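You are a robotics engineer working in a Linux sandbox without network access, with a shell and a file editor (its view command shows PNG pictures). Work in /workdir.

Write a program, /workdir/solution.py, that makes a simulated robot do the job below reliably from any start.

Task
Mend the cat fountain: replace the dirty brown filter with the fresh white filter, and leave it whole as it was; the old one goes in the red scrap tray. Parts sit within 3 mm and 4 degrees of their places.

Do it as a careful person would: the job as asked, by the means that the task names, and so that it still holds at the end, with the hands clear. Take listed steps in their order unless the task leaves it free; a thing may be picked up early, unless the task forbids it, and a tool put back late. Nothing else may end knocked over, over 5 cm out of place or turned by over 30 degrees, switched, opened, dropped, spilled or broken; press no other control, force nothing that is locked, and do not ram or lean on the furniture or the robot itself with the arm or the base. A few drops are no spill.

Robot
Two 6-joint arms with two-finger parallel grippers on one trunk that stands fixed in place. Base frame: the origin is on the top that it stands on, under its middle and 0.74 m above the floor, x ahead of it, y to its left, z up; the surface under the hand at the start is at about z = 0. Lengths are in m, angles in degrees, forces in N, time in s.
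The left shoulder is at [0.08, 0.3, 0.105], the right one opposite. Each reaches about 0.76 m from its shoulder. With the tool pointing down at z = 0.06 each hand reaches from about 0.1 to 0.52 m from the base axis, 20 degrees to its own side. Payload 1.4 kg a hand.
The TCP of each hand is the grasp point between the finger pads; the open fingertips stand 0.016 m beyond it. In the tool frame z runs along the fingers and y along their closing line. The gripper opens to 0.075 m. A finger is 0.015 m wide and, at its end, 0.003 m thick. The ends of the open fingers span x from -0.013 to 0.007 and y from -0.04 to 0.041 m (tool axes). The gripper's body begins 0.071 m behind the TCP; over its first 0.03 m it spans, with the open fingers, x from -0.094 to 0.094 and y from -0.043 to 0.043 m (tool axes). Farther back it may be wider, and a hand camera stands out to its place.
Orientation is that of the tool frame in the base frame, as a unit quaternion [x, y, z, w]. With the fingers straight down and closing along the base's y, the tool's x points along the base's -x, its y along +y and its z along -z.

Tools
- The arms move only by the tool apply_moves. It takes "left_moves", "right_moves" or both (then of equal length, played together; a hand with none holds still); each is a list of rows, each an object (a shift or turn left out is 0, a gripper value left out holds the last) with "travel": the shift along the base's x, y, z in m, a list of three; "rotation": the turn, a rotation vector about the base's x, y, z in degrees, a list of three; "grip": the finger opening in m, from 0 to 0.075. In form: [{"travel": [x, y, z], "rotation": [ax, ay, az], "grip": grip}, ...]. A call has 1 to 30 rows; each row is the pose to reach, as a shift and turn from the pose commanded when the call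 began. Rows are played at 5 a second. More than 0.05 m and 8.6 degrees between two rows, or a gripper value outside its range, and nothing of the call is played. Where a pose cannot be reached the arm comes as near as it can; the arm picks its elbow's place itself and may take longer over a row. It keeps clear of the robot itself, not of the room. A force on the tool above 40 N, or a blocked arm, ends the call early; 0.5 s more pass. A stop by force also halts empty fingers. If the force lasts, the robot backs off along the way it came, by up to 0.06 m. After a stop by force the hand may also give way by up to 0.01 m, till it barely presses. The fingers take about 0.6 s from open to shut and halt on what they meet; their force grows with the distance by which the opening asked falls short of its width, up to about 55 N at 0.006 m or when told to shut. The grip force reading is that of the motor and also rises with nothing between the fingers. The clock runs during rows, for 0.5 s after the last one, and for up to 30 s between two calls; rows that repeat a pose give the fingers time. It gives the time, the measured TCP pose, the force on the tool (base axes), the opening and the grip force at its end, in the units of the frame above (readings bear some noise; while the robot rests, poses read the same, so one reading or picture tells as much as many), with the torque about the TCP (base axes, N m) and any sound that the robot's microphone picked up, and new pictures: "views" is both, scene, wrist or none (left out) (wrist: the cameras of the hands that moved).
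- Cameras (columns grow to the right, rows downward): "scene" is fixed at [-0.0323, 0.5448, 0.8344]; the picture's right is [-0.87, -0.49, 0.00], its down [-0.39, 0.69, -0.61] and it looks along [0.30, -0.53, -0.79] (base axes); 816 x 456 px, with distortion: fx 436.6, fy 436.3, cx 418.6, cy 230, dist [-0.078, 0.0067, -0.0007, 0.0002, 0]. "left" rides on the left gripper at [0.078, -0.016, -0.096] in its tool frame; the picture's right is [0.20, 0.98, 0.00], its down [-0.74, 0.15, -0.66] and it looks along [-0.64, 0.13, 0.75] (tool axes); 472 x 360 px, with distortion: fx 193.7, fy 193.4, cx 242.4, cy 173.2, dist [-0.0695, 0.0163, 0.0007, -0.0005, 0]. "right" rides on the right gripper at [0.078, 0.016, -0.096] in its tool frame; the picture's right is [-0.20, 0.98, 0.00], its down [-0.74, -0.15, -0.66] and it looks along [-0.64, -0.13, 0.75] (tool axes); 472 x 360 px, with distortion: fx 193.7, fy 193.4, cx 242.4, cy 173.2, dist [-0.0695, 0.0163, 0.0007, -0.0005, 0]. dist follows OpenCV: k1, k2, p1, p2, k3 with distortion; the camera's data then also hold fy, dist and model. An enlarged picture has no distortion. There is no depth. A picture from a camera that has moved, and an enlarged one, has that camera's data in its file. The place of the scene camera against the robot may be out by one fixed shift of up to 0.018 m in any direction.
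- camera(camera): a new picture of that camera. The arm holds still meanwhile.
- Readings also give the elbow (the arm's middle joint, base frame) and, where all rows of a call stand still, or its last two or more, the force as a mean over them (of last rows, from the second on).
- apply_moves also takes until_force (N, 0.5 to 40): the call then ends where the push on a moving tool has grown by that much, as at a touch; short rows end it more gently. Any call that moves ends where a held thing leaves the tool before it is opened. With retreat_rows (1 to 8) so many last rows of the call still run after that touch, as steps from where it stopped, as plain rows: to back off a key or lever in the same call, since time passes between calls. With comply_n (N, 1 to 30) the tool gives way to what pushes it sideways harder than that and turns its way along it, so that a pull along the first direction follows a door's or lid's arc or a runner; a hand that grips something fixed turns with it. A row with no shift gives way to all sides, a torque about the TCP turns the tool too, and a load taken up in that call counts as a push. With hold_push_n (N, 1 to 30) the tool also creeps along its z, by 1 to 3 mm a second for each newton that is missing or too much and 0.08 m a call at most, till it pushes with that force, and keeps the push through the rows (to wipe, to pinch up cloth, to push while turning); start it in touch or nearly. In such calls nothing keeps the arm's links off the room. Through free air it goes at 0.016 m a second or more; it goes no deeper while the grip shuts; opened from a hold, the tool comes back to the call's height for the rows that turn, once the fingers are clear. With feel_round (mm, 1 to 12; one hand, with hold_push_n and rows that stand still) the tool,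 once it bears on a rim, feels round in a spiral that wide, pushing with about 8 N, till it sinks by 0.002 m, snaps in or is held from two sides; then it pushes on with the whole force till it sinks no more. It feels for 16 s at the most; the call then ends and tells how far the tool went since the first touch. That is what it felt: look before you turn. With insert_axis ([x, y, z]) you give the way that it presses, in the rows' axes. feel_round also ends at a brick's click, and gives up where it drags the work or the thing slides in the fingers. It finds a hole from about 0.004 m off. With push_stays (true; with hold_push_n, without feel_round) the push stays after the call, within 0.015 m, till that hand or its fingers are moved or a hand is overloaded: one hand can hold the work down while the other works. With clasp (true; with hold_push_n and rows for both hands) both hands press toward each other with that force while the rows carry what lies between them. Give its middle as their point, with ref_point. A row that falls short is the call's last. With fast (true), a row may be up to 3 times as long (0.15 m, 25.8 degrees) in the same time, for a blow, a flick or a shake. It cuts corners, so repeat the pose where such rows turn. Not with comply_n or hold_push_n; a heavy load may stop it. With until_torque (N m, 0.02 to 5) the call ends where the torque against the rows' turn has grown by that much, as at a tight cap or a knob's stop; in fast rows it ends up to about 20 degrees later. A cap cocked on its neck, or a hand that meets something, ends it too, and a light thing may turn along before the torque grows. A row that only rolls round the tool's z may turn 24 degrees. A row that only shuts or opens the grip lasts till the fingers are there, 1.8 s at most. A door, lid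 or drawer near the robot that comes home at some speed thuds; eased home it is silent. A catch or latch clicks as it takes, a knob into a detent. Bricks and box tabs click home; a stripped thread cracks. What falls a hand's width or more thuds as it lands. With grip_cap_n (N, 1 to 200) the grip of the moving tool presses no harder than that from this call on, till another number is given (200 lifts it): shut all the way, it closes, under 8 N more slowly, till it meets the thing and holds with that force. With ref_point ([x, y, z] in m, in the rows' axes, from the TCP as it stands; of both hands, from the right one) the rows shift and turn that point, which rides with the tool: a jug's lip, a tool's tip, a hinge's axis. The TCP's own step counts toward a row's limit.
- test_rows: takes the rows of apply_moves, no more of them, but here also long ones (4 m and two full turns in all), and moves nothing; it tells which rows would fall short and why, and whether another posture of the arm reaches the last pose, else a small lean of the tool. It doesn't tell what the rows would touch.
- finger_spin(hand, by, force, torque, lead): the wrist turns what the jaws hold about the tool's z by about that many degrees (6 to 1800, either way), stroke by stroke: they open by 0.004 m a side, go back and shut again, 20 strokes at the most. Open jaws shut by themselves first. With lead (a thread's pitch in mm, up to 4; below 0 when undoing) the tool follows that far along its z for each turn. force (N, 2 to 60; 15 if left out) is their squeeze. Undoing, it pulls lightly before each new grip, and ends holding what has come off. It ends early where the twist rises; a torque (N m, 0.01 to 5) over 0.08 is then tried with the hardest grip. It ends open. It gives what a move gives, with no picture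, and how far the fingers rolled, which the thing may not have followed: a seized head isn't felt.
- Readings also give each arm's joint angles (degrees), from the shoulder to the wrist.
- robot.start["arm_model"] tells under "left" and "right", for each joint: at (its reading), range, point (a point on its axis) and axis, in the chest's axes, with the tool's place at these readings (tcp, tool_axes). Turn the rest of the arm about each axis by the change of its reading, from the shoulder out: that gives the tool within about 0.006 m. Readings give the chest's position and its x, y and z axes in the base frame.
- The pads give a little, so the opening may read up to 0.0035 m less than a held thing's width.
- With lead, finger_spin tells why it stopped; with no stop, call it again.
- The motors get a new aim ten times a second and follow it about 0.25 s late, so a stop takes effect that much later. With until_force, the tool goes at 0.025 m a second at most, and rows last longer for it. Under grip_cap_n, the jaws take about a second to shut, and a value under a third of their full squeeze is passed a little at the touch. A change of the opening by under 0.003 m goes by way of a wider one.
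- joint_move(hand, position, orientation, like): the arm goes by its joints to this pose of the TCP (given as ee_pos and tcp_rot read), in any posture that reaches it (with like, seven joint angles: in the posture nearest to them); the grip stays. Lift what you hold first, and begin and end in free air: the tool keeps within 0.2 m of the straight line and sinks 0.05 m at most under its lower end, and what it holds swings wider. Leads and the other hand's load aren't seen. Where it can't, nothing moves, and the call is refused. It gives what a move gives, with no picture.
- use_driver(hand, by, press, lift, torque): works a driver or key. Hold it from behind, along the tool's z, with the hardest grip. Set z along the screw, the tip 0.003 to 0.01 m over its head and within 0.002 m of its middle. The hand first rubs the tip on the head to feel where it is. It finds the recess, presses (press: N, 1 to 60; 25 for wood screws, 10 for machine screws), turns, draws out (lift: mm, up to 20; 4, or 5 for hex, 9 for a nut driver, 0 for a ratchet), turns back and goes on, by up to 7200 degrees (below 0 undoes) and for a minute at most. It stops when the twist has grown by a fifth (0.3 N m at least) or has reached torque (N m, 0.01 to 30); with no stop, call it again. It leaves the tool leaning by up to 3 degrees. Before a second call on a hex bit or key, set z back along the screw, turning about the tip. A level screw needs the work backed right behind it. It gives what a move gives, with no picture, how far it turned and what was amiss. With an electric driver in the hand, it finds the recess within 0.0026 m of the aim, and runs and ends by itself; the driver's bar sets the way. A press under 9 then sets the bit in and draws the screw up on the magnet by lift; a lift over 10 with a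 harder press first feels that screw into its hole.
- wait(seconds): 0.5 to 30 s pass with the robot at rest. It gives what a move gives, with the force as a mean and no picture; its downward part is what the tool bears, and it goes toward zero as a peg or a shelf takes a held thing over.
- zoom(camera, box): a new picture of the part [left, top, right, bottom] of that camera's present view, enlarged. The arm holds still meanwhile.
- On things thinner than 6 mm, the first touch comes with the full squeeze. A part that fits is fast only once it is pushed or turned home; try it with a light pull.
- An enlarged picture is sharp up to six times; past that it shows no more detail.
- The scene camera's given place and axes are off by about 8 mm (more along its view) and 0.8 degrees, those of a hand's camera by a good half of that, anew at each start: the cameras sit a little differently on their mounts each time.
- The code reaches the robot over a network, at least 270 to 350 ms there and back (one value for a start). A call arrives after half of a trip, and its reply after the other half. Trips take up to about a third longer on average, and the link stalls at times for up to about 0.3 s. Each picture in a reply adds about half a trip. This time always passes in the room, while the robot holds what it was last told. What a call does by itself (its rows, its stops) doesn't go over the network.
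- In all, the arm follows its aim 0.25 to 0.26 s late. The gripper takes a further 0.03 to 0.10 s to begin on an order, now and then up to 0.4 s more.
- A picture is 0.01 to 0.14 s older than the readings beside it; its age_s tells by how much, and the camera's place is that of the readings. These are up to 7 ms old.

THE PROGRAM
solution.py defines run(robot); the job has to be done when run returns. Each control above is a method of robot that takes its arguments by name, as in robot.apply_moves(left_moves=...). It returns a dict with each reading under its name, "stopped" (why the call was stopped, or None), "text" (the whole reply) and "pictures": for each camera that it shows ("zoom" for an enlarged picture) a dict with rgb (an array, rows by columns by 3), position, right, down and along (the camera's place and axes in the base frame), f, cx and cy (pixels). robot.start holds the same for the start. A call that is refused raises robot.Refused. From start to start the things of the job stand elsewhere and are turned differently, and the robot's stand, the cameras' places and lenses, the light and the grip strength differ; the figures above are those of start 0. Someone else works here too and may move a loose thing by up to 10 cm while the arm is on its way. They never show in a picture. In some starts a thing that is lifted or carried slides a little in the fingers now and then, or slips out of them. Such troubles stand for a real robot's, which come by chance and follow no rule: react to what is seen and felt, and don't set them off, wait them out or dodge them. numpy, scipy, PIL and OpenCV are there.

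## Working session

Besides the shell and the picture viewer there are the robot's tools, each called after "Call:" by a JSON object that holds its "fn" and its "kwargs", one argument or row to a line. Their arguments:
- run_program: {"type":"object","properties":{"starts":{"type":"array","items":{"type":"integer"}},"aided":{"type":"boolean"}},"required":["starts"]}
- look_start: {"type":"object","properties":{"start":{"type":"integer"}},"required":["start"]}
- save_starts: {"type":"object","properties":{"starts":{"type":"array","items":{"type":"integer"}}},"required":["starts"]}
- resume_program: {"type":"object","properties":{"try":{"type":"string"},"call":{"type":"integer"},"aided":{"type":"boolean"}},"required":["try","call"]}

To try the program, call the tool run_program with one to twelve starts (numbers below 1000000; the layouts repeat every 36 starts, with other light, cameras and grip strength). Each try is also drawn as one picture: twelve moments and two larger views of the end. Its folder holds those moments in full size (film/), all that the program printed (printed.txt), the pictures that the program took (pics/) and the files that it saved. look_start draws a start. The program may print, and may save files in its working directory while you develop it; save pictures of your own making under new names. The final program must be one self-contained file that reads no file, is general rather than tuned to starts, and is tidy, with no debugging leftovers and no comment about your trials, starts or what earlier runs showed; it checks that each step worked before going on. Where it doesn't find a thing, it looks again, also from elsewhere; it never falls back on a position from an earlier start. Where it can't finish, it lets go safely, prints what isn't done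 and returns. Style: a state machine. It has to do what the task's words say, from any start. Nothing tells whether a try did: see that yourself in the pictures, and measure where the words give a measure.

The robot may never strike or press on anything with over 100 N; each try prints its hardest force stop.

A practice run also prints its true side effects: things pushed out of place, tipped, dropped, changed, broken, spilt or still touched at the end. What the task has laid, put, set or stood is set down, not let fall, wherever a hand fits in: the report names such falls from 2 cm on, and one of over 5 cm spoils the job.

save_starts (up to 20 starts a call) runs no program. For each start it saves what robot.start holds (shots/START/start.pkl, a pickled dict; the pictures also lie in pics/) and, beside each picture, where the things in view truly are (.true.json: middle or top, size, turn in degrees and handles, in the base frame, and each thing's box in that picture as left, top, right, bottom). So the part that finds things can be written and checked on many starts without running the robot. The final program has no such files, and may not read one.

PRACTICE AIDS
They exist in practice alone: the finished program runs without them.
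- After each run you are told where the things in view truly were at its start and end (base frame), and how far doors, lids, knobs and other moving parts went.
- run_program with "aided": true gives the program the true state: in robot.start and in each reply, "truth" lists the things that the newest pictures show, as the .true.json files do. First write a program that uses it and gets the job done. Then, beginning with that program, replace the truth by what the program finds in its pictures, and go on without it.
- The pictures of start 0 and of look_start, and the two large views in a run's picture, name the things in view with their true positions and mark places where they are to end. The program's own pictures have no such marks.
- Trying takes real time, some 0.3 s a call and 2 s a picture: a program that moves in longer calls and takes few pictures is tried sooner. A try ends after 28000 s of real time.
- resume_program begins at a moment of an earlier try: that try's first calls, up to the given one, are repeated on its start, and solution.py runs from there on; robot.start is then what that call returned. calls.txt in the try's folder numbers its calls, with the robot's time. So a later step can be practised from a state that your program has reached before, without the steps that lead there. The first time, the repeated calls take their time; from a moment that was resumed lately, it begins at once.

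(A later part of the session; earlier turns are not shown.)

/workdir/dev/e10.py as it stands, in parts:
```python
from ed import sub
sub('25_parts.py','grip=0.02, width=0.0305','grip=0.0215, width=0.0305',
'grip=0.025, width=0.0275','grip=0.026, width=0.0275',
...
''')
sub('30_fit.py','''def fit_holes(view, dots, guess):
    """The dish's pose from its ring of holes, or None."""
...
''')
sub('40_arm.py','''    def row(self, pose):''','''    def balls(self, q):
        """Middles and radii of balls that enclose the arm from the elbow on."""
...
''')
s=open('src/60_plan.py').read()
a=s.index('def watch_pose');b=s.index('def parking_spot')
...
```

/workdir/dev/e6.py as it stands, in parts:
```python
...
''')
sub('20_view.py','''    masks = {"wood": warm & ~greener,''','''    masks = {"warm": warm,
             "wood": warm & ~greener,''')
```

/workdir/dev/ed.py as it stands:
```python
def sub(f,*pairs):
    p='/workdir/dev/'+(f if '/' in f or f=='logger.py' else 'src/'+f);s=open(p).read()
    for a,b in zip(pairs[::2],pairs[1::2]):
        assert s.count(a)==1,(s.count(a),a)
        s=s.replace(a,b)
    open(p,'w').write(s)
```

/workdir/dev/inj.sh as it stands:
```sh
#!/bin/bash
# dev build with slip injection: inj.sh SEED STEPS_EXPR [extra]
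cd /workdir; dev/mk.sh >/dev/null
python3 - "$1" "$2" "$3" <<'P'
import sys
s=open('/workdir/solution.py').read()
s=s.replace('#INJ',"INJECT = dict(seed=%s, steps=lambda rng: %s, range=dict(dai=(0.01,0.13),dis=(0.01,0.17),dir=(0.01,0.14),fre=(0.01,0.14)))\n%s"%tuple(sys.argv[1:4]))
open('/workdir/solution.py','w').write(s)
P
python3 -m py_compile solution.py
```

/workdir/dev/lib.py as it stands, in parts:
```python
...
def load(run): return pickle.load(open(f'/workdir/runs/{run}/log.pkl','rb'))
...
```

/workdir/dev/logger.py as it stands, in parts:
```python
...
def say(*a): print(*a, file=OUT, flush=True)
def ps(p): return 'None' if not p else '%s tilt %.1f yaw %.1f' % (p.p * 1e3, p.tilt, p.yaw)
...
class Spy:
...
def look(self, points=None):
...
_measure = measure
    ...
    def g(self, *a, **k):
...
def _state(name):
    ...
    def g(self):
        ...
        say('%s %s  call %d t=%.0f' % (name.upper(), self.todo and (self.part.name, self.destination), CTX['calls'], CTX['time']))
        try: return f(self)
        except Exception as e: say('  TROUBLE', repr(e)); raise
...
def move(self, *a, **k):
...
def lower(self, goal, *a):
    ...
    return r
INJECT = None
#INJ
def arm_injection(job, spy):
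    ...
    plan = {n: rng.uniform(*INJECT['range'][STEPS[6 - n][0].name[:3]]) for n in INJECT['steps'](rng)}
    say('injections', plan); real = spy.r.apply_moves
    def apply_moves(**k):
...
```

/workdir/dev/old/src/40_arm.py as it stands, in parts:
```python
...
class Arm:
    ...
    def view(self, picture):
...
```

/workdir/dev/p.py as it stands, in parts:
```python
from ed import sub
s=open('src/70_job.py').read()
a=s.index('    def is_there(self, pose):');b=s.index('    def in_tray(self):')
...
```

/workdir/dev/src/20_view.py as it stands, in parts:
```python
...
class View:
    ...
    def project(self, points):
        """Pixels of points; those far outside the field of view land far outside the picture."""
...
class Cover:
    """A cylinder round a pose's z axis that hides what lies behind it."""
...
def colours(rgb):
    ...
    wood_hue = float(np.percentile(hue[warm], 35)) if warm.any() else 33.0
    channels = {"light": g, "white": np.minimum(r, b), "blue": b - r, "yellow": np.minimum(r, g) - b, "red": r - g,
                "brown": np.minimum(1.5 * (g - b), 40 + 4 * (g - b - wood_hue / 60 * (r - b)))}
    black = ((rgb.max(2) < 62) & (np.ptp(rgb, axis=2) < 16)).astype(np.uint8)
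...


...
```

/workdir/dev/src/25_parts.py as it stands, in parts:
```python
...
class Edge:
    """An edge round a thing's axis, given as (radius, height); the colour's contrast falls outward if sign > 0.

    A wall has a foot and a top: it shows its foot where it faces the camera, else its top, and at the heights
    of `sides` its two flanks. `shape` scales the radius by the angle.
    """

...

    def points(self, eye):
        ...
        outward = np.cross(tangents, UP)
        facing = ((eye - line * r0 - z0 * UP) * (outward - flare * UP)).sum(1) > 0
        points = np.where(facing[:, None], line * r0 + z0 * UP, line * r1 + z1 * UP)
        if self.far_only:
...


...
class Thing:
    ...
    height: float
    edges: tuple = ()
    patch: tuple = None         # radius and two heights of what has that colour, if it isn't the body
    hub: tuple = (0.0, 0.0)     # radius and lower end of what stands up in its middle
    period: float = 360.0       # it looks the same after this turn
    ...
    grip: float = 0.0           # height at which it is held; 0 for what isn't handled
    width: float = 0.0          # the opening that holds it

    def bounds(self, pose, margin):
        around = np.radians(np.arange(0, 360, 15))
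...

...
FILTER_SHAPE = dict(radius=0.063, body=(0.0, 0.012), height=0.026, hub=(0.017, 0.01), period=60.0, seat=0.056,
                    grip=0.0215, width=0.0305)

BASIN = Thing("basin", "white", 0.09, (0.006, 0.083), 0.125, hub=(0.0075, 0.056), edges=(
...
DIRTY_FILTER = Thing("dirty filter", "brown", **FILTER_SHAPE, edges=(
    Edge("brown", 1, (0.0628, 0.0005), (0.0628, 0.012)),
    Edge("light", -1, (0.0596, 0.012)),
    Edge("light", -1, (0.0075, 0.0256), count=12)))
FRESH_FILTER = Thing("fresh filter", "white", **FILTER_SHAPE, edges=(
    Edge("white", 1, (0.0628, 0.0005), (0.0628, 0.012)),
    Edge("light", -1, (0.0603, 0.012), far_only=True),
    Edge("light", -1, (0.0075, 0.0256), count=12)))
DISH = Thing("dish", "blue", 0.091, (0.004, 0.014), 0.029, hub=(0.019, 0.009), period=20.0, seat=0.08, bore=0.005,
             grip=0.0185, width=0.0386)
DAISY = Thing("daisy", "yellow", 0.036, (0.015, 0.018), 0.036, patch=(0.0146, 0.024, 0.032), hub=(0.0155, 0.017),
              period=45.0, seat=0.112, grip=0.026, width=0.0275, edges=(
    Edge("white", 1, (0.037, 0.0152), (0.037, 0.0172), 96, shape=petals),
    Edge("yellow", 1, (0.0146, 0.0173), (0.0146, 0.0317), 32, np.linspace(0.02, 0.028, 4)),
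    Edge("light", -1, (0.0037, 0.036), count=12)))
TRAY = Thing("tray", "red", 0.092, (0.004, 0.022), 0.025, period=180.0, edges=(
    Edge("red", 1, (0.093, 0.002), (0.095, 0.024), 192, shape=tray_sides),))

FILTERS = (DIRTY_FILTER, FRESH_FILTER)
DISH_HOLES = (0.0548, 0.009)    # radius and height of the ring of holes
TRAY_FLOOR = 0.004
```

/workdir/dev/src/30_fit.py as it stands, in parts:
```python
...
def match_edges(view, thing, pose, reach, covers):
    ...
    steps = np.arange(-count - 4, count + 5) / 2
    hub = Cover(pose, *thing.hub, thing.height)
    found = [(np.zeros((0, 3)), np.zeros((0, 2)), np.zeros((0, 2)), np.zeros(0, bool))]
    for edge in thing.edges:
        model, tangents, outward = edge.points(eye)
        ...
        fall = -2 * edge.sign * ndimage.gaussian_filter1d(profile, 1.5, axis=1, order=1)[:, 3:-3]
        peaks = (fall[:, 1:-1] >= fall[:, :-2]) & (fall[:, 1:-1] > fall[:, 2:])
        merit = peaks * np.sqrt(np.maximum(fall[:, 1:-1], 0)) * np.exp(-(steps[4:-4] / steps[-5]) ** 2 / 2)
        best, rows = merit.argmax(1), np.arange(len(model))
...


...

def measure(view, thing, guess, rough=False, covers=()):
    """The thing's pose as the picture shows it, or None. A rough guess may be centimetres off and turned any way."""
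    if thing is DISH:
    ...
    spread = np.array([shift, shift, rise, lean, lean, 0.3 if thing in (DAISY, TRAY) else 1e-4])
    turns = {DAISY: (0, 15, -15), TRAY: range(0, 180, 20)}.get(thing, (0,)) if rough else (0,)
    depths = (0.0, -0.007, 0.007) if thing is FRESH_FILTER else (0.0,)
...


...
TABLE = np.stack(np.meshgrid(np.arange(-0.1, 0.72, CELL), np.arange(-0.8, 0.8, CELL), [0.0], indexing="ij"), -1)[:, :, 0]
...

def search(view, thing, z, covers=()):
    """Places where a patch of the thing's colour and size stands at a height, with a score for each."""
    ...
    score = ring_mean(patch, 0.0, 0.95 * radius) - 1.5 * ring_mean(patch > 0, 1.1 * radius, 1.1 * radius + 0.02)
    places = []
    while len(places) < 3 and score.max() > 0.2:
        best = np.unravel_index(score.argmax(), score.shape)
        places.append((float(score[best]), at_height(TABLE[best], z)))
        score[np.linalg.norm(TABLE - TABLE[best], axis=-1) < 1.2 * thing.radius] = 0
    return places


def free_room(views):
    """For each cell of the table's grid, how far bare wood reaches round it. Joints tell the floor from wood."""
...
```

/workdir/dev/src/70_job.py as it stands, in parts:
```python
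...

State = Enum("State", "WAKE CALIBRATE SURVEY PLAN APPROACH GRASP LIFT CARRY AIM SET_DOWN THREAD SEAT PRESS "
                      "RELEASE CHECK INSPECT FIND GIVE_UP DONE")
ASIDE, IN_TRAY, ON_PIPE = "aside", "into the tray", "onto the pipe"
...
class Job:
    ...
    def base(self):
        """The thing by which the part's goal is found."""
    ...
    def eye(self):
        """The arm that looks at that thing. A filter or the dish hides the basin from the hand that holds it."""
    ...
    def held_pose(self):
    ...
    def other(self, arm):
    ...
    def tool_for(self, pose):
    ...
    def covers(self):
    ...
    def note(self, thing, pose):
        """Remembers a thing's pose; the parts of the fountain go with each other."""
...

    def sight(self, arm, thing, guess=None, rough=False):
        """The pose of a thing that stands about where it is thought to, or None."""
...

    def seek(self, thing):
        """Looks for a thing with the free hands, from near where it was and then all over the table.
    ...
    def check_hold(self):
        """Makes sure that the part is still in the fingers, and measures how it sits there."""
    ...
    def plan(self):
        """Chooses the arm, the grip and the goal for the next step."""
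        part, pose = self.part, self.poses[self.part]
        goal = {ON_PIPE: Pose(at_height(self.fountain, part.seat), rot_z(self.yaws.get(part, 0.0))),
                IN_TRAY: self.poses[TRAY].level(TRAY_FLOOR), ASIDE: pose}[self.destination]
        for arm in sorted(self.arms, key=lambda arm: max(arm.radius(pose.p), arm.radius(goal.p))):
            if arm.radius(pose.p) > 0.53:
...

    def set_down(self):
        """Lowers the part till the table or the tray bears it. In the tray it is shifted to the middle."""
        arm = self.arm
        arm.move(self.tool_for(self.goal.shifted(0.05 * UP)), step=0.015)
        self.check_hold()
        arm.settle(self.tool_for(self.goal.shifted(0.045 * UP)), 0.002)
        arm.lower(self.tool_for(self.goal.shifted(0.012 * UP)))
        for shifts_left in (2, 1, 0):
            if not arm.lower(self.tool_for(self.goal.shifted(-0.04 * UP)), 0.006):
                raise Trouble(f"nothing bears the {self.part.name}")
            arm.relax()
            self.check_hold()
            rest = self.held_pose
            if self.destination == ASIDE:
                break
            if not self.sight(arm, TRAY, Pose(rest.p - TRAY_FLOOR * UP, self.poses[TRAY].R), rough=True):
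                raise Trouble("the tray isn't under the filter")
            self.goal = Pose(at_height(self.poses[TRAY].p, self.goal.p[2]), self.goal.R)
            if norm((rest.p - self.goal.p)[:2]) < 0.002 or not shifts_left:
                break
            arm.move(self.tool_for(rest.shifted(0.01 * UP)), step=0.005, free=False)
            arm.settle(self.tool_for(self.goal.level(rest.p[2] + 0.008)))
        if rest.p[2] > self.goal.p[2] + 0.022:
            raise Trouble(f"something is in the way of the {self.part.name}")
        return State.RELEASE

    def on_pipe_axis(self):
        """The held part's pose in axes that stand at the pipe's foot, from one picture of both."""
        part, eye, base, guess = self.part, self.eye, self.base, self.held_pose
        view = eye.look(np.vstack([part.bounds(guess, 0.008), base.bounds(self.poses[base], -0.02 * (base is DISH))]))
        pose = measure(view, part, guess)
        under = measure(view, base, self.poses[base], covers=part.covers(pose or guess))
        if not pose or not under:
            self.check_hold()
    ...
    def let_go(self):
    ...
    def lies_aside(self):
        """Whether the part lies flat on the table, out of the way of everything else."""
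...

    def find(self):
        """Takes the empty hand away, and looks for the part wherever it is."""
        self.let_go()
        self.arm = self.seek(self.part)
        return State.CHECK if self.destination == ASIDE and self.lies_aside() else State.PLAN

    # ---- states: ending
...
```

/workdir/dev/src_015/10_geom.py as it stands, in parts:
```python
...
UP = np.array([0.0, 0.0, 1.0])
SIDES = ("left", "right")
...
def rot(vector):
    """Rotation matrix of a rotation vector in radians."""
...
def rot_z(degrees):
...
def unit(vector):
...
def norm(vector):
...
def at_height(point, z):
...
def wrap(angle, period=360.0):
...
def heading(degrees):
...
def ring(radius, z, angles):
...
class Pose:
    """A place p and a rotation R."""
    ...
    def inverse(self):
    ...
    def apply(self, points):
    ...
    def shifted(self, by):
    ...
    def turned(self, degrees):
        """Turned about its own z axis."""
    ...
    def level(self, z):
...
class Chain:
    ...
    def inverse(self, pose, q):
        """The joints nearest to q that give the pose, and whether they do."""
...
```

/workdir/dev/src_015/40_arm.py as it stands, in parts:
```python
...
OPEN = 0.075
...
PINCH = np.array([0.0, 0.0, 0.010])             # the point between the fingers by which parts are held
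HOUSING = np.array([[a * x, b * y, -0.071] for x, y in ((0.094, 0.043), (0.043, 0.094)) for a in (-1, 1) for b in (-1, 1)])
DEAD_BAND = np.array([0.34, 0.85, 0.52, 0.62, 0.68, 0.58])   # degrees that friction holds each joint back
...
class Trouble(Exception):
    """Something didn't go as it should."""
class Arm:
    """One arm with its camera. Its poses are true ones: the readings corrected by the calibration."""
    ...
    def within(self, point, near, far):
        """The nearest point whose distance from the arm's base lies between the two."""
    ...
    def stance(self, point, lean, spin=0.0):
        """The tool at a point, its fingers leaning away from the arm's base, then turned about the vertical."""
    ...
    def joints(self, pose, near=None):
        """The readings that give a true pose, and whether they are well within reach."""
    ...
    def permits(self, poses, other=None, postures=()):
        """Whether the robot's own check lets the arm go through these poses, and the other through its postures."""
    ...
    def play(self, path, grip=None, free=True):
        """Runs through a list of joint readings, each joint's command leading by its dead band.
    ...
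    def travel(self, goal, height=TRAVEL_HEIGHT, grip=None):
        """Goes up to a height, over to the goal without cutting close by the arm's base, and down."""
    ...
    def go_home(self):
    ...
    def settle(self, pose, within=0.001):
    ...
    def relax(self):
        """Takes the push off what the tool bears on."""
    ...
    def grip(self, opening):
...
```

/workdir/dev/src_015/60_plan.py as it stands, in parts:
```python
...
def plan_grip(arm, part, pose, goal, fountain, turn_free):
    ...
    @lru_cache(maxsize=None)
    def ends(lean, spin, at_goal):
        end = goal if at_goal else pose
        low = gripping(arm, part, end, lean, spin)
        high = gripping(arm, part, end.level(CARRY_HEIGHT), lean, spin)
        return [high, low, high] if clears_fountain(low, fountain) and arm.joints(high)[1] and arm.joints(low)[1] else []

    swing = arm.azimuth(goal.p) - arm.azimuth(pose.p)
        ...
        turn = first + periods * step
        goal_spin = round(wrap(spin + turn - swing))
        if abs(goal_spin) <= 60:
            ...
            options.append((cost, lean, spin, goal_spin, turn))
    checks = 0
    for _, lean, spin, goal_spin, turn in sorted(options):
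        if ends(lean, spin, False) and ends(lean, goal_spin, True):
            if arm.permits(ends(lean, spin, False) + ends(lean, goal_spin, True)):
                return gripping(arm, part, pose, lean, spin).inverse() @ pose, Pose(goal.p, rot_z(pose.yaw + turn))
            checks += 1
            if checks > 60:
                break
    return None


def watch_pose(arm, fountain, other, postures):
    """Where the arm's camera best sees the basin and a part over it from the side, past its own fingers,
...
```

View /workdir/dev/a.jpg

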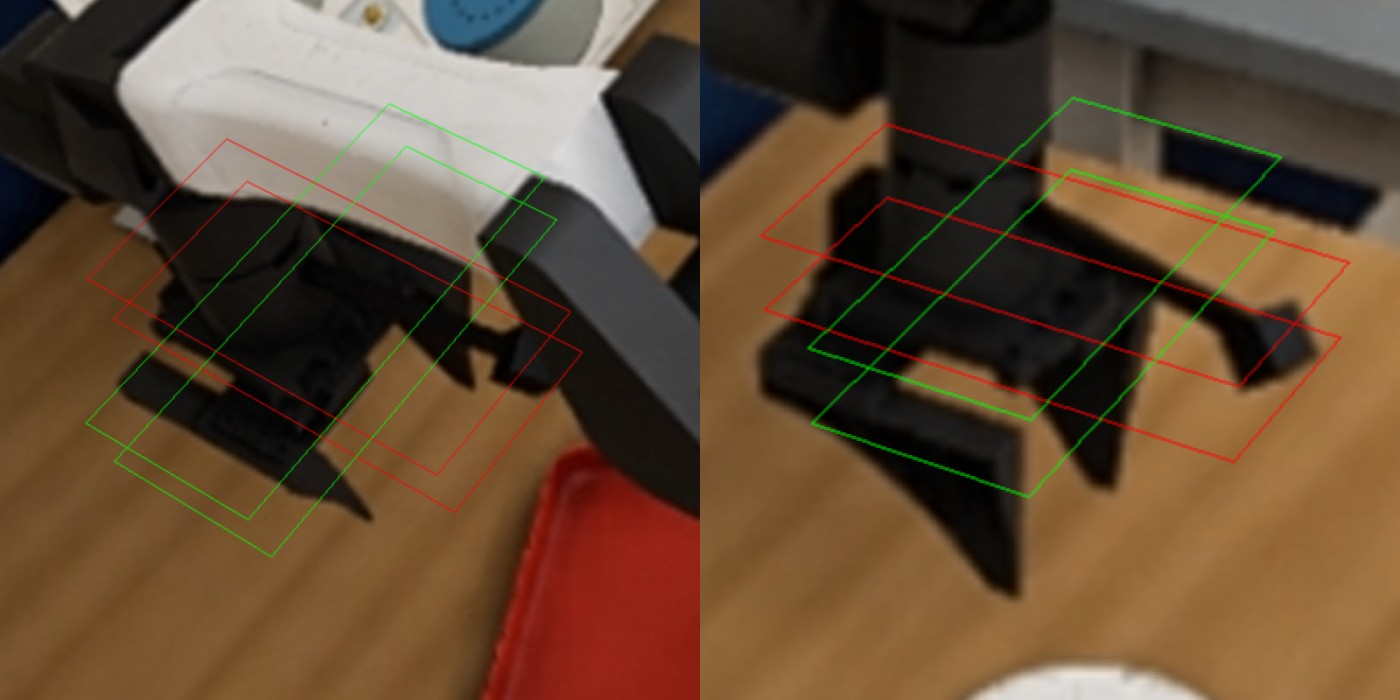

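```bash
cd /workdir/dev; python3 - <<'P'
from ed import sub
sub('25_parts.py',
'''        facing = ((eye - line * r0 - z0 * UP) * (outward - flare * UP)).sum(1) > 0
''','''        facing = (((eye - line * r0 - z0 * UP) * (outward - flare * UP)).sum(1) > 0) ^ (eye[2] < 0)
''',
'''    A wall has a foot and a top: it shows its foot where it faces the camera, else its top, and at the heights
    of `sides` its two flanks. `shape` scales the radius by the angle.''',
'''    A wall has a foot and a top. From above it shows its foot where it faces the camera, else its top, and at the
    heights of `sides` its two flanks. `shape` scales the radius by the angle.''',
'''    edges: tuple = ()
''','''    edges: tuple = ()
    edges_below: tuple = ()     # those that it shows when upside down
''',
'''    width: float = 0.0          # the opening that holds it
''','''    width: float = 0.0          # the opening that holds it
    other_grip: tuple = None    # to turn it over: radius and height of the pinch, slant and roll of the tool
''',
'''grip=0.0215, width=0.0305)
''','''grip=0.0215, width=0.0305, other_grip=(0.054, 0.006, 90, 90))
PETALS = Edge("white", 1, (0.037, 0.0152), (0.037, 0.0172), 96, shape=petals)
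''',
'''width=0.0275, edges=(
    Edge("white", 1, (0.037, 0.0152), (0.037, 0.0172), 96, shape=petals),
''','''width=0.0275, other_grip=(0.0, 0.006, 50, 0), edges=(
    PETALS,
''',
'''    Edge("light", -1, (0.0037, 0.036), count=12)))
''','''    Edge("light", -1, (0.0037, 0.036), count=12)), edges_below=(
    PETALS,
    Edge("green", 1, (0.011, 0.0), (0.011, 0.015), 32, np.linspace(0.003, 0.012, 4)),
    Edge("light", -1, (0.0073, 0.0), count=16)))
''',
'''FILTERS = (''','''DAISY_STEM = replace(DAISY, colour="green", patch=(0.011, 0.024, 0.034))    # as it lies upside down
FILTERS = (''')
sub('20_view.py','''    channels = {"light": g, "white": np.minimum(r, b), "blue": b - r, "yellow": np.minimum(r, g) - b, "red": r - g,
                "brown": np''','''    channels = {"light": g, "white": np.minimum(r, b), "blue": b - r, "yellow": np.minimum(r, g) - b, "red": r - g,
                "green": 2 * (g - r), "brown": np''')
sub('30_fit.py',
'''    hub = Cover(pose, *thing.hub, thing.height)
''','''    edges, hub = thing.edges, Cover(pose, *thing.hub, thing.height)
    if eye[2] < 0:
        edges, hub = thing.edges_below, Cover(pose, thing.hub[0], 0.0, thing.body[0])
''','for edge in thing.edges:','for edge in edges:',
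'''def free_room(''','''def search_on_edge(view, thing, fountain):
    """The likeliest poses of a filter that stands on its edge by the basin or in it, its hub outward."""
    distance, azimuth, twist, tilt = (each.ravel() for each in np.meshgrid(
        np.arange(0.015, 0.17, 0.007), np.arange(0, 360, 3), np.arange(-45, 46, 15), np.arange(45, 91, 15)))
    R = Rotation.from_euler("ZYZ", np.c_[azimuth + twist, tilt, -azimuth - twist], degrees=True).as_matrix()
    floor = np.where(distance < 0.075, thing.seat, 0.0)
    p = fountain + ring(distance, floor + thing.radius * np.sin(np.radians(tilt)), np.radians(azimuth))
    facing = (unit(view.pose.p - p) * R[:, :, 2]).sum(1) > 0.4
    p, R = p[facing], R[facing]

    def around(image, radius, z):
        points = p[:, None] + ring(radius, z, np.radians(np.arange(0, 360, 15))) @ R.transpose(0, 2, 1)
        return ndimage.map_coordinates(image, view.project(points).transpose(2, 0, 1)[::-1], order=1)

    def strength(step):
        return np.sqrt(np.clip(step / 36, 0, 1)).mean(1)

    light, colour = (cv2.GaussianBlur(view.channels[name], (0, 0), 1.0) for name in ("light", thing.colour))
    score = (around(view.masks["white" if thing is FRESH_FILTER else "warm"], 0.045, 0.012).mean(1)
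             + strength(np.abs(around(colour, 0.059, 0.012) - around(colour, 0.068, 0.009)))
             - strength(np.abs(around(colour, 0.05, 0.012) - around(colour, 0.041, 0.012)))
             + 0.7 * strength(around(light, 0.012, 0.026) - around(light, 0.0, 0.026)))
    return [Pose(p[best], R[best]) for best in peaks(score, p, 1.7, 0.015)]


def free_room(''',
'''    places = []
    while len(places) < 3 and score.max() > 0.2:
        best = np.unravel_index(score.argmax(), score.shape)
        places.append((float(score[best]), at_height(TABLE[best], z)))
        score[np.linalg.norm(TABLE - TABLE[best], axis=-1) < 1.2 * thing.radius] = 0
    return places
''','''    return [(float(score[best]), at_height(TABLE[best], z)) for best in peaks(score, TABLE, 0.2, 1.2 * thing.radius)]
''',
'''def search(view''','''def peaks(score, points, least, apart):
    """The indices of up to three best scores whose points lie apart."""
    found = []
    while len(found) < 3 and score.max(initial=0.0) > least:
        found.append(np.unravel_index(score.argmax(), score.shape))
        score = score * (np.linalg.norm(points - points[found[-1]], axis=-1) > apart)
    return found


def search(view''',
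'''        peaks = (fall''','''        summits = (fall''','merit = peaks *','merit = summits *',
'''def measure(view, thing, guess, rough=False, covers=()):
    """The thing's pose as the picture shows it, or None. A rough guess may be centimetres off and turned any way."""''',
'''def measure(view, thing, guess, rough=False, covers=(), turned=True):
    """The thing's pose as the picture shows it, or None. A rough guess may be centimetres off, and turned too."""''',
'''.get(thing, (0,)) if rough else (0,)''','''.get(thing, (0,)) if rough and turned else (0,)''')
sub('40_arm.py','''HOUSING = np.array([[a * x, b * y, -0.071] for x, y in ((0.094, 0.043), (0.043, 0.094)) for a in (-1, 1) for b in (-1, 1)])''',
'''HOUSING = np.array([[x, sign * y, -0.071] for x, y in ((0.094, 0.043), (0.048, 0.09), (-0.048, 0.09)) for sign in (-1, 1)])''')
sub('60_plan.py','''def watch_pose(''','''def other_grips(part):
    """The part's poses in the tool's axes when a filter is held by its rim, or the daisy by its stem."""
    radius, z, slant, roll = part.other_grip
    for turn, half_turns in product(range(0, 360, 15), (0, 1)):
        pinch = Pose([radius, 0.0, z], rot([0.0, -np.radians(slant), 0.0])).turned(roll + 180 * half_turns)
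        yield (Pose(np.zeros(3), rot_z(turn)) @ pinch @ Pose(-PINCH)).inverse()


def plan_turn(arm, part, pose, spot, fountain):
    """How the arm takes a part that lies on edge or upside down, and tips it so far over the spot that it will sink
    onto its foot, or None: the part's pose in the tool's axes; its poses over its place, over the spot and on it."""
    def hanging(point, R, z):
        upright = Pose(point, R)
        return upright.shifted((z - part.bounds(upright, 0.0)[:, 2].min()) * UP)

    def fits(pose):
        tool = pose @ in_hand.inverse()
        return tool.apply(HOUSING)[:, 2].min() > 0.015 and clears_fountain(tool, fountain) and arm.joints(tool)[1]

    clear = pose.p + 0.04 * unit(at_height(pose.p - fountain, 0.0))
    outward = np.cross(heading(arm.azimuth(pose.p)), UP)
    for in_hand in sorted(other_grips(part), key=lambda each: -(pose @ each.inverse()).tilt):
        if (pose @ in_hand.inverse()).tilt < 125 or not fits(pose) or not fits(pose.shifted(0.03 * UP)):
            continue
        highs = (hanging(clear, rot(angle * outward) @ pose.R, CARRY_HEIGHT) for angle in np.arange(0, 0.9, 0.1))
        high = next(filter(fits, highs), None)
        for lean, spin, roll in product((65, 60, 55), sorted(range(-100, 101, 20), key=abs), (0, 90, -90, 180)):
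            R = arm.stance(spot, lean, spin).turned(roll).R @ in_hand.R
            way = [high, hanging(spot, R, CARRY_HEIGHT), hanging(spot, R, 0.0)]
            if high and way[2].tilt < 72 and fits(way[2]) and fits(way[1]):
                if arm.permits([each @ in_hand.inverse() for each in (high, pose, *way)]):
                    return in_hand, way
    return None


def watch_pose(''')
P
cat > t26.py <<'P'
__name__='x';exec(open('/workdir/dev/t6.py').read())
st=pickle.load(open('/workdir/shots/0/start.pkl','rb'));arms=[Arm(R(st),s) for s in SIDES]
rng=np.random.default_rng(0);C=Counter()
for n in range(36):
    if not os.path.exists(f'/workdir/shots/{n}/start.pkl'): continue
    T=truth(n);g=lambda k: at_height(T[k]['centre'],0) if k in T else None
    F=g('blue fountain dish');W=g('fresh white filter');Y=g('red scrap tray')
    if W is None or Y is None: continue
    out=[]
    for part,rest in ((FRESH_FILTER,W),(DIRTY_FILTER,Y),(DAISY,None)):
        if part is DAISY:
            a=arms[n%2]; rest=a.base+rng.uniform(.24,.4)*heading(rng.uniform(10,80)*np.sign(a.base[1])); sh=rng.uniform(.35,1); p=F+sh*(rest-F); p=a.within(p,0.19,1); th=rng.choice([180,147]); az=rng.uniform(0,360)
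            pose=Pose(p+0.036*UP,Rotation.from_euler('ZYZ',[az,th,0],degrees=True).as_matrix())
        else:
            az=np.degrees(np.arctan2(*(rest-F)[1::-1]))+rng.uniform(-25,25); th=rng.uniform(55,90); inside=rng.random()<0.15
            d=0.09+0.083/np.tan(np.radians(th))-0.063*np.cos(np.radians(th)) if not inside else 0.01
            pose=Pose(F+d*heading(az)+(0.056*inside+0.063*np.sin(np.radians(th)))*UP,Rotation.from_euler('ZYZ',[az+rng.uniform(-15,15),th,0],degrees=True).as_matrix())
        t=time.time();r=[plan_turn(a,part,pose,rest,F) for a in arms];C[part.name,any(r)]+=1
        out.append('%s %3d r %.2f %.2f %s %.0fs'%(part.name[:5],th,*[a.radius(pose.p) for a in arms],['%d/%d'%(180-(pose@x[0].inverse()).tilt,x[1][2].tilt) if x else '-' for x in r],time.time()-t))
    print(n,' | '.join(out),flush=True)
print(C)
P
python3 t26.py
```

```text
0 fresh  64 r 0.43 0.33 ['-', '50/30'] 3s | dirty  86 r 0.33 0.39 ['-', '15/30'] 0s | daisy 147 r 0.26 0.84 ['16/65', '-'] 0s
1 fresh  80 r 0.43 0.29 ['17/30', '-'] 0s | dirty  65 r 0.32 0.47 ['38/30', '24/30'] 0s | daisy 180 r 0.72 0.19 ['-', '-'] 1s
2 fresh  89 r 0.44 0.32 ['-', '15/30'] 0s | dirty  79 r 0.27 0.43 ['18/30', '10/30'] 0s | daisy 180 r 0.21 0.64 ['-', '-'] 1s
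3 fresh  67 r 0.46 0.36 ['22/30', '36/30'] 0s | dirty  66 r 0.31 0.50 ['37/30', '-'] 2s | daisy 180 r 0.54 0.23 ['-', '-'] 1s
4 fresh  63 r 0.46 0.28 ['26/30', '39/35'] 0s | dirty  60 r 0.29 0.43 ['-', '29/30'] 0s | daisy 147 r 0.24 0.57 ['33/65', '-'] 1s
5 fresh  65 r 0.51 0.25 ['-', '38/30'] 5s | dirty  67 r 0.40 0.31 ['-', '-'] 1s | daisy 180 r 0.89 0.38 ['-', '-'] 1s
6 fresh  76 r 0.49 0.24 ['13/30', '19/30'] 0s | dirty  81 r 0.33 0.38 ['17/30', '8/30'] 0s | daisy 147 r 0.30 0.78 ['25/65', '-'] 1s
7 fresh  80 r 0.46 0.24 ['-', '17/30'] 2s | dirty  85 r 0.34 0.41 ['15/30', '4/30'] 0s | daisy 147 r 0.82 0.23 ['-', '-'] 1s
8 fresh  63 r 0.59 0.17 ['-', '50/30'] 2s | dirty  73 r 0.40 0.28 ['-', '16/30'] 0s | daisy 147 r 0.19 0.69 ['16/65', '-'] 1s
9 fresh  81 r 0.48 0.24 ['17/30', '17/30'] 0s | dirty  84 r 0.42 0.33 ['30/30', '30/30'] 0s | daisy 180 r 0.76 0.19 ['-', '-'] 2s
10 fresh  86 r 0.43 0.31 ['15/30', '-'] 0s | dirty  75 r 0.31 0.48 ['33/35', '20/30'] 0s | daisy 180 r 0.27 0.65 ['-', '-'] 1s
11 fresh  67 r 0.47 0.36 ['22/30', '26/30'] 0s | dirty  60 r 0.28 0.45 ['-', '29/30'] 0s | daisy 147 r 0.67 0.19 ['-', '-'] 1s
12 fresh  67 r 0.25 0.41 ['26/30', '-'] 1s | dirty  79 r 0.21 0.51 ['10/30', '-'] 0s | daisy 180 r 0.28 0.63 ['-', '-'] 1s
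13 fresh  82 r 0.48 0.36 ['16/30', '16/30'] 0s | dirty  85 r 0.32 0.45 ['15/30', '15/30'] 0s | daisy 180 r 0.62 0.31 ['-', '-'] 1s
14 fresh  78 r 0.44 0.31 ['-', '18/30'] 3s | dirty  85 r 0.30 0.44 ['15/30', '-'] 0s | daisy 147 r 0.19 0.61 ['-', '-'] 2s
15 fresh  75 r 0.48 0.27 ['14/30', '20/30'] 0s | dirty  58 r 0.32 0.43 ['-', '31/30'] 1s | daisy 180 r 0.82 0.24 ['-', '-'] 2s
16 fresh  61 r 0.53 0.30 ['31/30', '40/30'] 0s | dirty  76 r 0.37 0.43 ['32/30', '13/30'] 0s | daisy 147 r 0.22 0.58 ['-', '-'] 2s
18 fresh  58 r 0.48 0.38 ['-', '34/30'] 3s | dirty  86 r 0.31 0.46 ['15/30', '30/30'] 0s | daisy 180 r 0.29 0.51 ['-', '-'] 1s
19 fresh  72 r 0.45 0.30 ['17/30', '-'] 1s | dirty  79 r 0.32 0.47 ['18/30', '10/30'] 0s | daisy 180 r 0.67 0.32 ['-', '-'] 1s
20 fresh  89 r 0.54 0.29 ['-', '15/30'] 0s | dirty  71 r 0.37 0.40 ['-', '18/30'] 0s | daisy 180 r 0.22 0.54 ['-', '-'] 2s
21 fresh  66 r 0.44 0.31 ['-', '27/30'] 4s | dirty  69 r 0.26 0.46 ['-', '20/30'] 1s | daisy 147 r 0.85 0.28 ['-', '-'] 1s
22 fresh  67 r 0.36 0.31 ['22/30', '-'] 0s | dirty  69 r 0.29 0.42 ['35/30', '-'] 4s | daisy 180 r 0.33 0.73 ['-', '-'] 1s
23 fresh  84 r 0.41 0.33 ['5/30', '15/30'] 0s | dirty  72 r 0.24 0.45 ['-', '17/30'] 0s | daisy 147 r 0.79 0.21 ['-', '-'] 1s
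24 fresh  58 r 0.42 0.33 ['31/30', '53/30'] 0s | dirty  69 r 0.24 0.48 ['-', '20/30'] 0s | daisy 180 r 0.19 0.77 ['-', '-'] 1s
25 fresh  75 r 0.39 0.31 ['14/30', '-'] 0s | dirty  83 r 0.31 0.40 ['16/30', '6/30'] 0s | daisy 180 r 0.61 0.25 ['-', '-'] 1s
26 fresh  75 r 0.33 0.40 ['14/30', '46/30'] 0s | dirty  61 r 0.26 0.51 ['-', '28/30'] 0s | daisy 180 r 0.19 0.60 ['-', '-'] 1s
27 fresh  61 r 0.49 0.26 ['-', '-'] 2s | dirty  88 r 0.34 0.41 ['15/30', '15/30'] 0s | daisy 180 r 0.70 0.23 ['-', '-'] 1s
28 fresh  74 r 0.31 0.40 ['47/30', '-'] 1s | dirty  77 r 0.23 0.49 ['19/30', '-'] 3s | daisy 147 r 0.19 0.66 ['-', '-'] 1s
29 fresh  60 r 0.49 0.41 ['29/30', '32/30'] 0s | dirty  65 r 0.33 0.49 ['37/30', '24/30'] 0s | daisy 180 r 0.73 0.27 ['-', '-'] 1s
30 fresh  57 r 0.34 0.39 ['43/30', '-'] 1s | dirty  89 r 0.33 0.41 ['30/35', '-'] 0s | daisy 147 r 0.27 0.72 ['16/65', '-'] 0s
31 fresh  57 r 0.30 0.49 ['35/30', '-'] 0s | dirty  56 r 0.37 0.71 ['33/30', '-'] 0s | daisy 147 r 0.77 0.20 ['-', '16/65'] 1s
32 fresh  78 r 0.27 0.49 ['-', '-'] 1s | dirty  86 r 0.25 0.62 ['15/30', '-'] 0s | daisy 180 r 0.33 0.70 ['-', '-'] 1s
33 fresh  87 r 0.35 0.33 ['-', '-'] 1s | dirty  89 r 0.28 0.43 ['0/35', '30/30'] 0s | daisy 147 r 0.81 0.26 ['-', '33/65'] 1s
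34 fresh  89 r 0.50 0.33 ['-', '15/30'] 1s | dirty  77 r 0.34 0.42 ['-', '19/30'] 0s | daisy 147 r 0.21 0.57 ['17/65', '-'] 0s
35 fresh  78 r 0.43 0.28 ['11/30', '-'] 1s | dirty  69 r 0.26 0.44 ['-', '20/30'] 0s | daisy 147 r 0.72 0.20 ['-', '16/65'] 1s
Counter({('dirty filter', True): 34, ('fresh filter', True): 32, ('daisy', False): 26, ('daisy', True): 9, ('fresh filter', False): 3, ('dirty filter', False): 1})
```

```bash
cd /workdir/dev; python3 - <<'P'
from ed import sub
sub('40_arm.py','''HOUSING = np.array([[x, sign * y, -0.071] for x, y in ((0.094, 0.043), (0.048, 0.09), (-0.048, 0.09)) for sign in (-1, 1)])''',
'''HOUSING = np.array([[0.094, 0.04, -0.082], [0.094, -0.04, -0.082], *product((-0.048, 0.048), (-0.09, 0.09), [-0.071])])''')
P
sed -i 's/for part,rest in ((FRESH_FILTER,W),(DIRTY_FILTER,Y),(DAISY,None)):/for part,rest in ((FRESH_FILTER,W),(DIRTY_FILTER,Y),(DAISY,None))[int(sys.argv[1]):]:/; s/a.within(p,0.19,1)/a.within(p,0.21,1)/' t26.py; python3 t26.py 2 | paste - - -
```

```text
0 daisy 180 r 0.30 0.51 ['50/65', '-'] 2s	1 daisy 180 r 0.83 0.31 ['-', '50/65'] 1s	2 daisy 180 r 0.21 0.56 ['50/65', '-'] 1s
3 daisy 147 r 0.77 0.34 ['-', '16/65'] 0s	4 daisy 180 r 0.23 0.50 ['50/65', '-'] 1s	5 daisy 180 r 0.70 0.21 ['-', '50/65'] 1s
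6 daisy 147 r 0.27 0.80 ['16/65', '-'] 0s	7 daisy 147 r 0.72 0.21 ['-', '16/65'] 0s	8 daisy 147 r 0.29 0.88 ['16/65', '-'] 0s
9 daisy 180 r 0.66 0.21 ['-', '50/65'] 4s	10 daisy 180 r 0.32 0.73 ['50/65', '-'] 1s	11 daisy 180 r 0.79 0.34 ['-', '50/65'] 1s
12 daisy 147 r 0.23 0.63 ['16/65', '-'] 1s	13 daisy 147 r 0.57 0.26 ['-', '-'] 1s	14 daisy 147 r 0.27 0.72 ['41/65', '-'] 1s
15 daisy 180 r 0.66 0.27 ['-', '50/65'] 3s	16 daisy 180 r 0.21 0.74 ['49/65', '-'] 1s	18 daisy 180 r 0.21 0.77 ['50/65', '-'] 1s
19 daisy 180 r 0.79 0.27 ['-', '50/65'] 1s	20 daisy 180 r 0.21 0.56 ['50/65', '-'] 7s	21 daisy 180 r 0.55 0.21 ['-', '50/65'] 3s
22 daisy 147 r 0.39 0.82 ['19/65', '-'] 0s	23 daisy 147 r 0.60 0.22 ['-', '-'] 2s	24 daisy 147 r 0.21 0.68 ['41/65', '-'] 1s
25 daisy 147 r 0.74 0.21 ['-', '25/65'] 1s	26 daisy 180 r 0.21 0.72 ['50/65', '-'] 1s	27 daisy 147 r 0.56 0.21 ['-', '19/65'] 0s
28 daisy 180 r 0.23 0.68 ['49/65', '-'] 1s	29 daisy 147 r 0.57 0.31 ['-', '17/65'] 1s	30 daisy 180 r 0.21 0.76 ['50/65', '-'] 1s
31 daisy 147 r 0.72 0.21 ['-', '16/65'] 0s	32 daisy 147 r 0.31 0.85 ['-', '-'] 1s	33 daisy 147 r 0.53 0.21 ['-', '19/65'] 0s
34 daisy 147 r 0.34 0.60 ['33/65', '-'] 1s	35 daisy 147 r 0.73 0.29 ['-', '19/65'] 1s	Counter({('daisy', True): 32, ('daisy', False): 3})
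```

```bash
cd /workdir/dev; python3 - <<'P'
from ed import sub
s=open('src/70_job.py').read()
a=s.index('    def sight(self'); b=s.index('    def seek(self')
s=s[:a]+'''    def sight(self, arm, thing, guess=None, rough=False, turned=True):
        """The pose of a thing that stands about where it is thought to, or None."""
        guess = guess or self.poses[thing]
        view = arm.look(thing.bounds(guess, 0.03 if rough else 0.012))
        pose = measure(view, thing, guess, rough, self.covers(), turned)
        if not pose and not rough:
            pose = measure(view, thing, guess, True, self.covers(), turned)
        return self.note(thing, pose) if pose and self.could_rest(thing, pose) else None

    def could_rest(self, thing, pose):
        """Whether the thing can stand like this. What looks like a white filter floating is the basin's rim."""
        if thing is FRESH_FILTER and pose.p[2] > 0.04 and pose.tilt < 18:
            return norm((pose.p - self.fountain)[:2]) < 0.015
        return -0.04 < pose.p[2] < 0.15 and (pose.tilt < 60 or thing in self.rests)

    def guesses(self, view, thing):
        """Where the picture suggests that a thing is. A part that has been carried may have fallen any way."""
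        last, carried = self.poses.get(thing), thing in self.rests and thing not in self.stack
        heights = {0.0, thing.seat, DISH.seat + 0.01} if carried else {thing.seat * (thing in self.stack)}
        turn = last.level(0.0).R if last else None
        found = [(score, Pose(point, turn)) for z in heights for score, point in search(view, thing, z, self.covers())
                 if not carried or z == 0 or norm((point - self.fountain)[:2]) < 0.15]
        if carried and thing is DAISY:
            found += [(score, Pose(point + DAISY.height * UP, np.diag([1, -1, -1])))
                      for score, point in search(view, DAISY_STEM, 0.0)]
        found = [(score + 0.3 * bool(last and norm((pose.p - last.p)[:2]) < 0.13), pose) for score, pose in found
                 if min(arm.radius(pose.p) for arm in self.arms) < 0.55]
        yield from (pose for _, pose in sorted(found, key=lambda each: -each[0])[:4])
        if carried and thing in FILTERS:
            yield from search_on_edge(view, thing, self.fountain)

    def spot(self, arm, thing):
        """The pose of a thing that is anywhere in the camera's present view, or None."""
        pose = self.sight(arm, thing) if thing in self.poses else None
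        if pose:
            return pose
        poses = (self.sight(arm, thing, guess, rough=True) for guess in self.guesses(arm.look(), thing))
        return next(filter(None, poses), None)

'''+s[b:]
a=s.index('    def set_down(self'); b=s.index('    def on_pipe_axis(self')
s=s[:a]+'''    def set_down(self):
        """Lowers the part till the table or the tray bears it."""
        arm = self.arm
        arm.move(self.tool_for(self.goal.shifted(0.05 * UP)), step=0.015)
        self.check_hold()
        arm.settle(self.tool_for(self.goal.shifted(0.045 * UP)), 0.002)
        arm.lower(self.tool_for(self.goal.shifted(0.012 * UP)))
        if not arm.lower(self.tool_for(self.goal.shifted(-0.04 * UP)), 0.006):
            raise Trouble(f"nothing bears the {self.part.name}")
        arm.relax()
        self.check_hold()
        if self.held_pose.p[2] > self.goal.p[2] + 0.022:
            raise Trouble(f"something is in the way of the {self.part.name}")
        return State.CENTRE if self.destination == IN_TRAY else State.RELEASE

    def centre(self):
        """Shifts the dirty filter to the middle of the tray, in which it rests."""
        arm, floor = self.arm, self.held_pose.p[2]
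        for _ in range(3):
            rest = self.held_pose
            tray = self.sight(arm, TRAY, Pose(rest.p - TRAY_FLOOR * UP, self.poses[TRAY].R), rough=True, turned=False)
            if not tray or norm((rest.p - tray.p)[:2]) > 0.03:
                raise Trouble("the tray isn't under the filter")
            if norm((rest.p - tray.p)[:2]) < 0.002:
                break
            middle = Pose(tray.p, self.goal.R)
            arm.move(self.tool_for(rest.level(floor + 0.01)), step=0.005, free=False)
            arm.settle(self.tool_for(middle.level(floor + 0.007)))
            arm.move(self.tool_for(middle.level(floor - 0.002)), step=0.003, free=False)
            self.check_hold()
        return State.RELEASE

'''+s[b:]
s=s.replace('''    def find(self):
        """Takes the empty hand away, and looks for the part wherever it is."""
        self.let_go()
        self.arm = self.seek(self.part)
        return State.CHECK if self.destination == ASIDE and self.lies_aside() else State.PLAN
''','''    # ---- states: getting a part back

    def find(self):
        """Takes the empty hand away, and looks for the part wherever it is."""
        self.let_go()
        self.arm = self.seek(self.part)
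        return State.CHECK if self.destination == ASIDE and self.lies_aside() else State.PLAN

    def pick_up(self):
        """Takes a part that lies on edge or upside down, and lifts it clear."""
        part, planned, place = self.part, self.poses[self.part], self.rests[self.part].p
        for arm in sorted(self.arms, key=lambda arm: arm.radius(place)):
            self.other(arm).go_home()
            plan = plan_turn(arm, part, planned, place, self.fountain)
            if plan:
                break
        else:
            raise Trouble(f"neither arm can turn the {part.name} over")
        self.arm, (self.in_hand, high, self.goal) = arm, plan
        arm.travel(self.tool_for(high), grip=0.06)
        arm.move(self.tool_for(planned.shifted(0.03 * UP)))
        tool = self.tool_for(Pose((self.sight(arm, part) or planned).p, planned.R))
        if arm.lower(tool):
            raise Trouble(f"the hand met something over the {part.name}")
        arm.settle(tool, 0.002)
        arm.grip(0.0)
        if not 0.006 < arm.opening < 0.028:
            raise Trouble(f"the fingers missed the {part.name}")
        arm.move(tool.shifted(0.03 * UP), self.tool_for(high), step=0.015)
        return State.TURN_OVER

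    def turn_over(self):
        """Stands that part's lower edge on the table, tipped far over, and lets it sink onto its foot."""
        arm, goal = self.arm, self.goal
        arm.play(list(np.linspace(arm.q, arm.joints(self.tool_for(goal.shifted(CARRY_HEIGHT * UP)))[0], 20)[1:]))
        arm.move(self.tool_for(goal.shifted(0.03 * UP)), step=0.015)
        self.poses[self.part] = goal.level(0.0)
        arm.lower(self.tool_for(goal.shifted(-0.03 * UP)), 0.006)
        arm.relax()
        arm.grip(OPEN)
        arm.move(arm.pose.shifted(0.06 * unit(at_height(-arm.pose.R[:, 2], 0.0))), step=0.008)
        return State.FIND
''')
open('src/70_job.py','w').write(s)
sub('70_job.py','''State = Enum("State", "WAKE CALIBRATE SURVEY PLAN APPROACH GRASP LIFT CARRY AIM SET_DOWN THREAD SEAT PRESS "
                      "RELEASE CHECK INSPECT FIND GIVE_UP DONE")''','''State = Enum("State", "WAKE CALIBRATE SURVEY PLAN APPROACH GRASP LIFT CARRY AIM SET_DOWN CENTRE THREAD SEAT PRESS "
                      "RELEASE CHECK FIND PICK_UP TURN_OVER INSPECT GIVE_UP DONE")''',
'''        part, pose = self.part, self.poses[self.part]
        goal = {''','''        part, pose = self.part, self.poses[self.part]
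        if pose.tilt > 50 and part.other_grip:
            return State.PICK_UP
        goal = {''')
sub('60_plan.py','''            way = [high, hanging(spot, R, CARRY_HEIGHT), hanging(spot, R, 0.0)]
            if high and way[2].tilt < 72 and fits(way[2]) and fits(way[1]):
                if arm.permits([each @ in_hand.inverse() for each in (high, pose, *way)]):
                    return in_hand, way
''','''            over, laid = hanging(spot, R, CARRY_HEIGHT), hanging(spot, R, 0.0)
            if high and laid.tilt < 72 and fits(laid) and fits(over):
                if arm.permits([each @ in_hand.inverse() for each in (high, pose, high, over, laid)]):
                    return in_hand, high, laid
''','''the part's pose in the tool's axes; its poses over its place, over the spot and on it."""''','''the part's pose in the tool's axes, its pose when lifted, and its pose on the spot."""''',
'''        upright = Pose(point, R)
        return upright.shifted((z - part.bounds(upright, 0.0)[:, 2].min()) * UP)
''','''        return Pose(at_height(point, z - part.bounds(Pose(np.zeros(3), R), 0.0)[:, 2].min()), R)
''',
'''    def ends(lean, spin, at_goal):
        end = goal if at_goal else pose
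        low = gripping(arm, part, end, lean, spin)
        high = gripping(arm, part, end.level(CARRY_HEIGHT), lean, spin)
        return [high, low, high] if clears_fountain(low, fountain) and arm.joints(high)[1] and arm.joints(low)[1] else []
''','''    def fits(end, lean, spin, margin):
        low, high = (gripping(arm, part, each, lean, spin) for each in (end, end.level(CARRY_HEIGHT)))
        if not (clears_fountain(low, fountain) and arm.joints(high)[1] and arm.joints(low)[1]):
            return False
        nearer = low.shifted(-margin * heading(arm.azimuth(low.p)))
        return arm.radius(low.p) > 0.3 or arm.permits([high, low, nearer])
''','''    checks = 0
    for _, lean, spin, goal_spin, turn in sorted(options):
        if ends(lean, spin, False) and ends(lean, goal_spin, True):
            if arm.permits(ends(lean, spin, False) + ends(lean, goal_spin, True)):
                return gripping(arm, part, pose, lean, spin).inverse() @ pose, Pose(goal.p, rot_z(pose.yaw + turn))
            checks += 1
            if checks > 60:
                break
    return None
''','''    for margin, (_, lean, spin, goal_spin, turn) in product((0.025, 0.008), sorted(options)):
        if fits(pose, lean, spin, margin) and fits(goal, lean, goal_spin, margin):
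            return gripping(arm, part, pose, lean, spin).inverse() @ pose, Pose(goal.p, rot_z(pose.yaw + turn))
    return None
''','goal_spin = round(wrap(spin + turn - swing))','goal_spin = 5 * round(wrap(spin + turn - swing) / 5)')
sub('logger.py','''def measure(view, thing, guess, rough=False, covers=()):
    p = _measure(view, thing, guess, rough, covers)''','''def measure(view, thing, guess, rough=False, covers=(), turned=True):
    p = _measure(view, thing, guess, rough, covers, turned)''',
'''        try: return f(self)''','''        if name == 'plan' and len(self.todo) <= STOP_AT: return State.DONE
        try: return f(self)''','''INJECT = None
''','''_turn = plan_turn
def plan_turn(arm, part, pose, *a):
    r = _turn(arm, part, pose, *a); say('   turn plan', arm.side, r and ('tool tilt %.0f' % (180 - (pose @ r[0].inverse()).tilt), ps(r[1]), ps(r[2]))); return r
INJECT = None; STOP_AT = -1
''')
P
grep -n "test:" ../runs/016*/log.txt | cut -c1-220 | head -20
```

```text
../runs/016_start105/log.txt:115:   test: right hand would fall short: row 10 (row 10: the arm would meet the robot's body; short by 0.023 m and 0.0 degrees; another posture of the arm reaches the last pose)
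../runs/016_start105/log.txt:116:   test: right hand would fall short: row 10 (row 10: the arm would meet the robot's body; short by 0.023 m and 0.0 degrees; another posture of the arm reaches the last pose)
../runs/016_start105/log.txt:117:   test: right hand would fall short: row 10 (row 10: the arm would meet the robot's body; short by 0.023 m and 0.0 degrees; another posture of the arm reaches the last pose)
../runs/016_start105/log.txt:121:   test: right hand would fall short: row 10 (row 10: the arm would meet the robot's body; short by 0.023 m and 0.0 degrees; another posture of the arm reaches the last pose)
../runs/016_start105/log.txt:122:   test: right hand would fall short: row 10 (row 10: the arm would meet the robot's body; short by 0.023 m and 0.0 degrees; another posture of the arm reaches the last pose)
../runs/016_start105/log.txt:123:   test: right hand would fall short: row 10 (row 10: the arm would meet the robot's body; short by 0.023 m and 0.0 degrees; another posture of the arm reaches the last pose)
../runs/016_start107/log.txt:82:   test: left hand would fall short: row 25 (row 25: the arm would meet the robot's body; short by 0.014 m and 0.0 degrees; another posture of the arm reaches the last pose)
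../runs/016_start107/log.txt:83:   test: left hand would fall short: row 25 (row 25: the arm would meet the robot's body; short by 0.014 m and 0.0 degrees; another posture of the arm reaches the last pose)
../runs/016_start107/log.txt:84:   test: left hand would fall short: row 25 (row 25: the arm would meet the robot's body; short by 0.013 m and 0.0 degrees; another posture of the arm reaches the last pose)
../runs/016_start107/log.txt:85:   test: left hand would fall short: row 25 (row 25: the arm would meet the robot's body; short by 0.012 m and 0.0 degrees; another posture of the arm reaches the last pose)
../runs/016_start107/log.txt:89:   test: left hand would fall short: row 25 (row 25: the arm would meet the robot's body; short by 0.014 m and 0.0 degrees; another posture of the arm reaches the last pose)
../runs/016_start107/log.txt:90:   test: left hand would fall short: row 25 (row 25: the arm would meet the robot's body; short by 0.014 m and 0.0 degrees; another posture of the arm reaches the last pose)
../runs/016_start107/log.txt:91:   test: left hand would fall short: row 25 (row 25: the arm would meet the robot's body; short by 0.015 m and 0.0 degrees; another posture of the arm reaches the last pose)
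../runs/016_start107/log.txt:92:   test: left hand would fall short: row 25 (row 25: the arm would meet the robot's body; short by 0.014 m and 0.0 degrees; another posture of the arm reaches the last pose)
```

```bash
cd /workdir/dev; python3 - <<'P'
from ed import sub
sub('60_plan.py','''        nearer = low.shifted(-margin * heading(arm.azimuth(low.p)))
        return arm.radius(low.p) > 0.3 or arm.permits([high, low, nearer])
''','''        return arm.permits([high, low, low.shifted(-margin * heading(arm.azimuth(low.p)))])
''')
sub('logger.py',"""    say('injections', plan); real""","""    if INJECT.get('stop'): globals()['STOP_AT'] = min(plan) - 1
    say('injections', plan); real""")
P
./inj.sh 1 "[int(rng.choice([6,4,3]))]" "INJECT['stop']=1; MOST_TROUBLES=3; INJECT['range'].update(dai=(0.08,0.1),dir=(0.045,0.105),fre=(0.045,0.105))"; python3 -m pyflakes ../solution.py; grep -n "^INJECT\|^MOST" ../solution.py | cut -c1-120
```

```text
1004:MOST_TROUBLES = 7       # for one step
1623:INJECT = None; STOP_AT = -1
1624:INJECT = dict(seed=1, steps=lambda rng: [int(rng.choice([6,4,3]))], range=dict(dai=(0.01,0.13),dis=(0.01,0.17),dir=
1625:INJECT['stop']=1; MOST_TROUBLES=3; INJECT['range'].update(dai=(0.08,0.1),dir=(0.045,0.105),fre=(0.045,0.105))
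python3.13: No module named pyflakes
```

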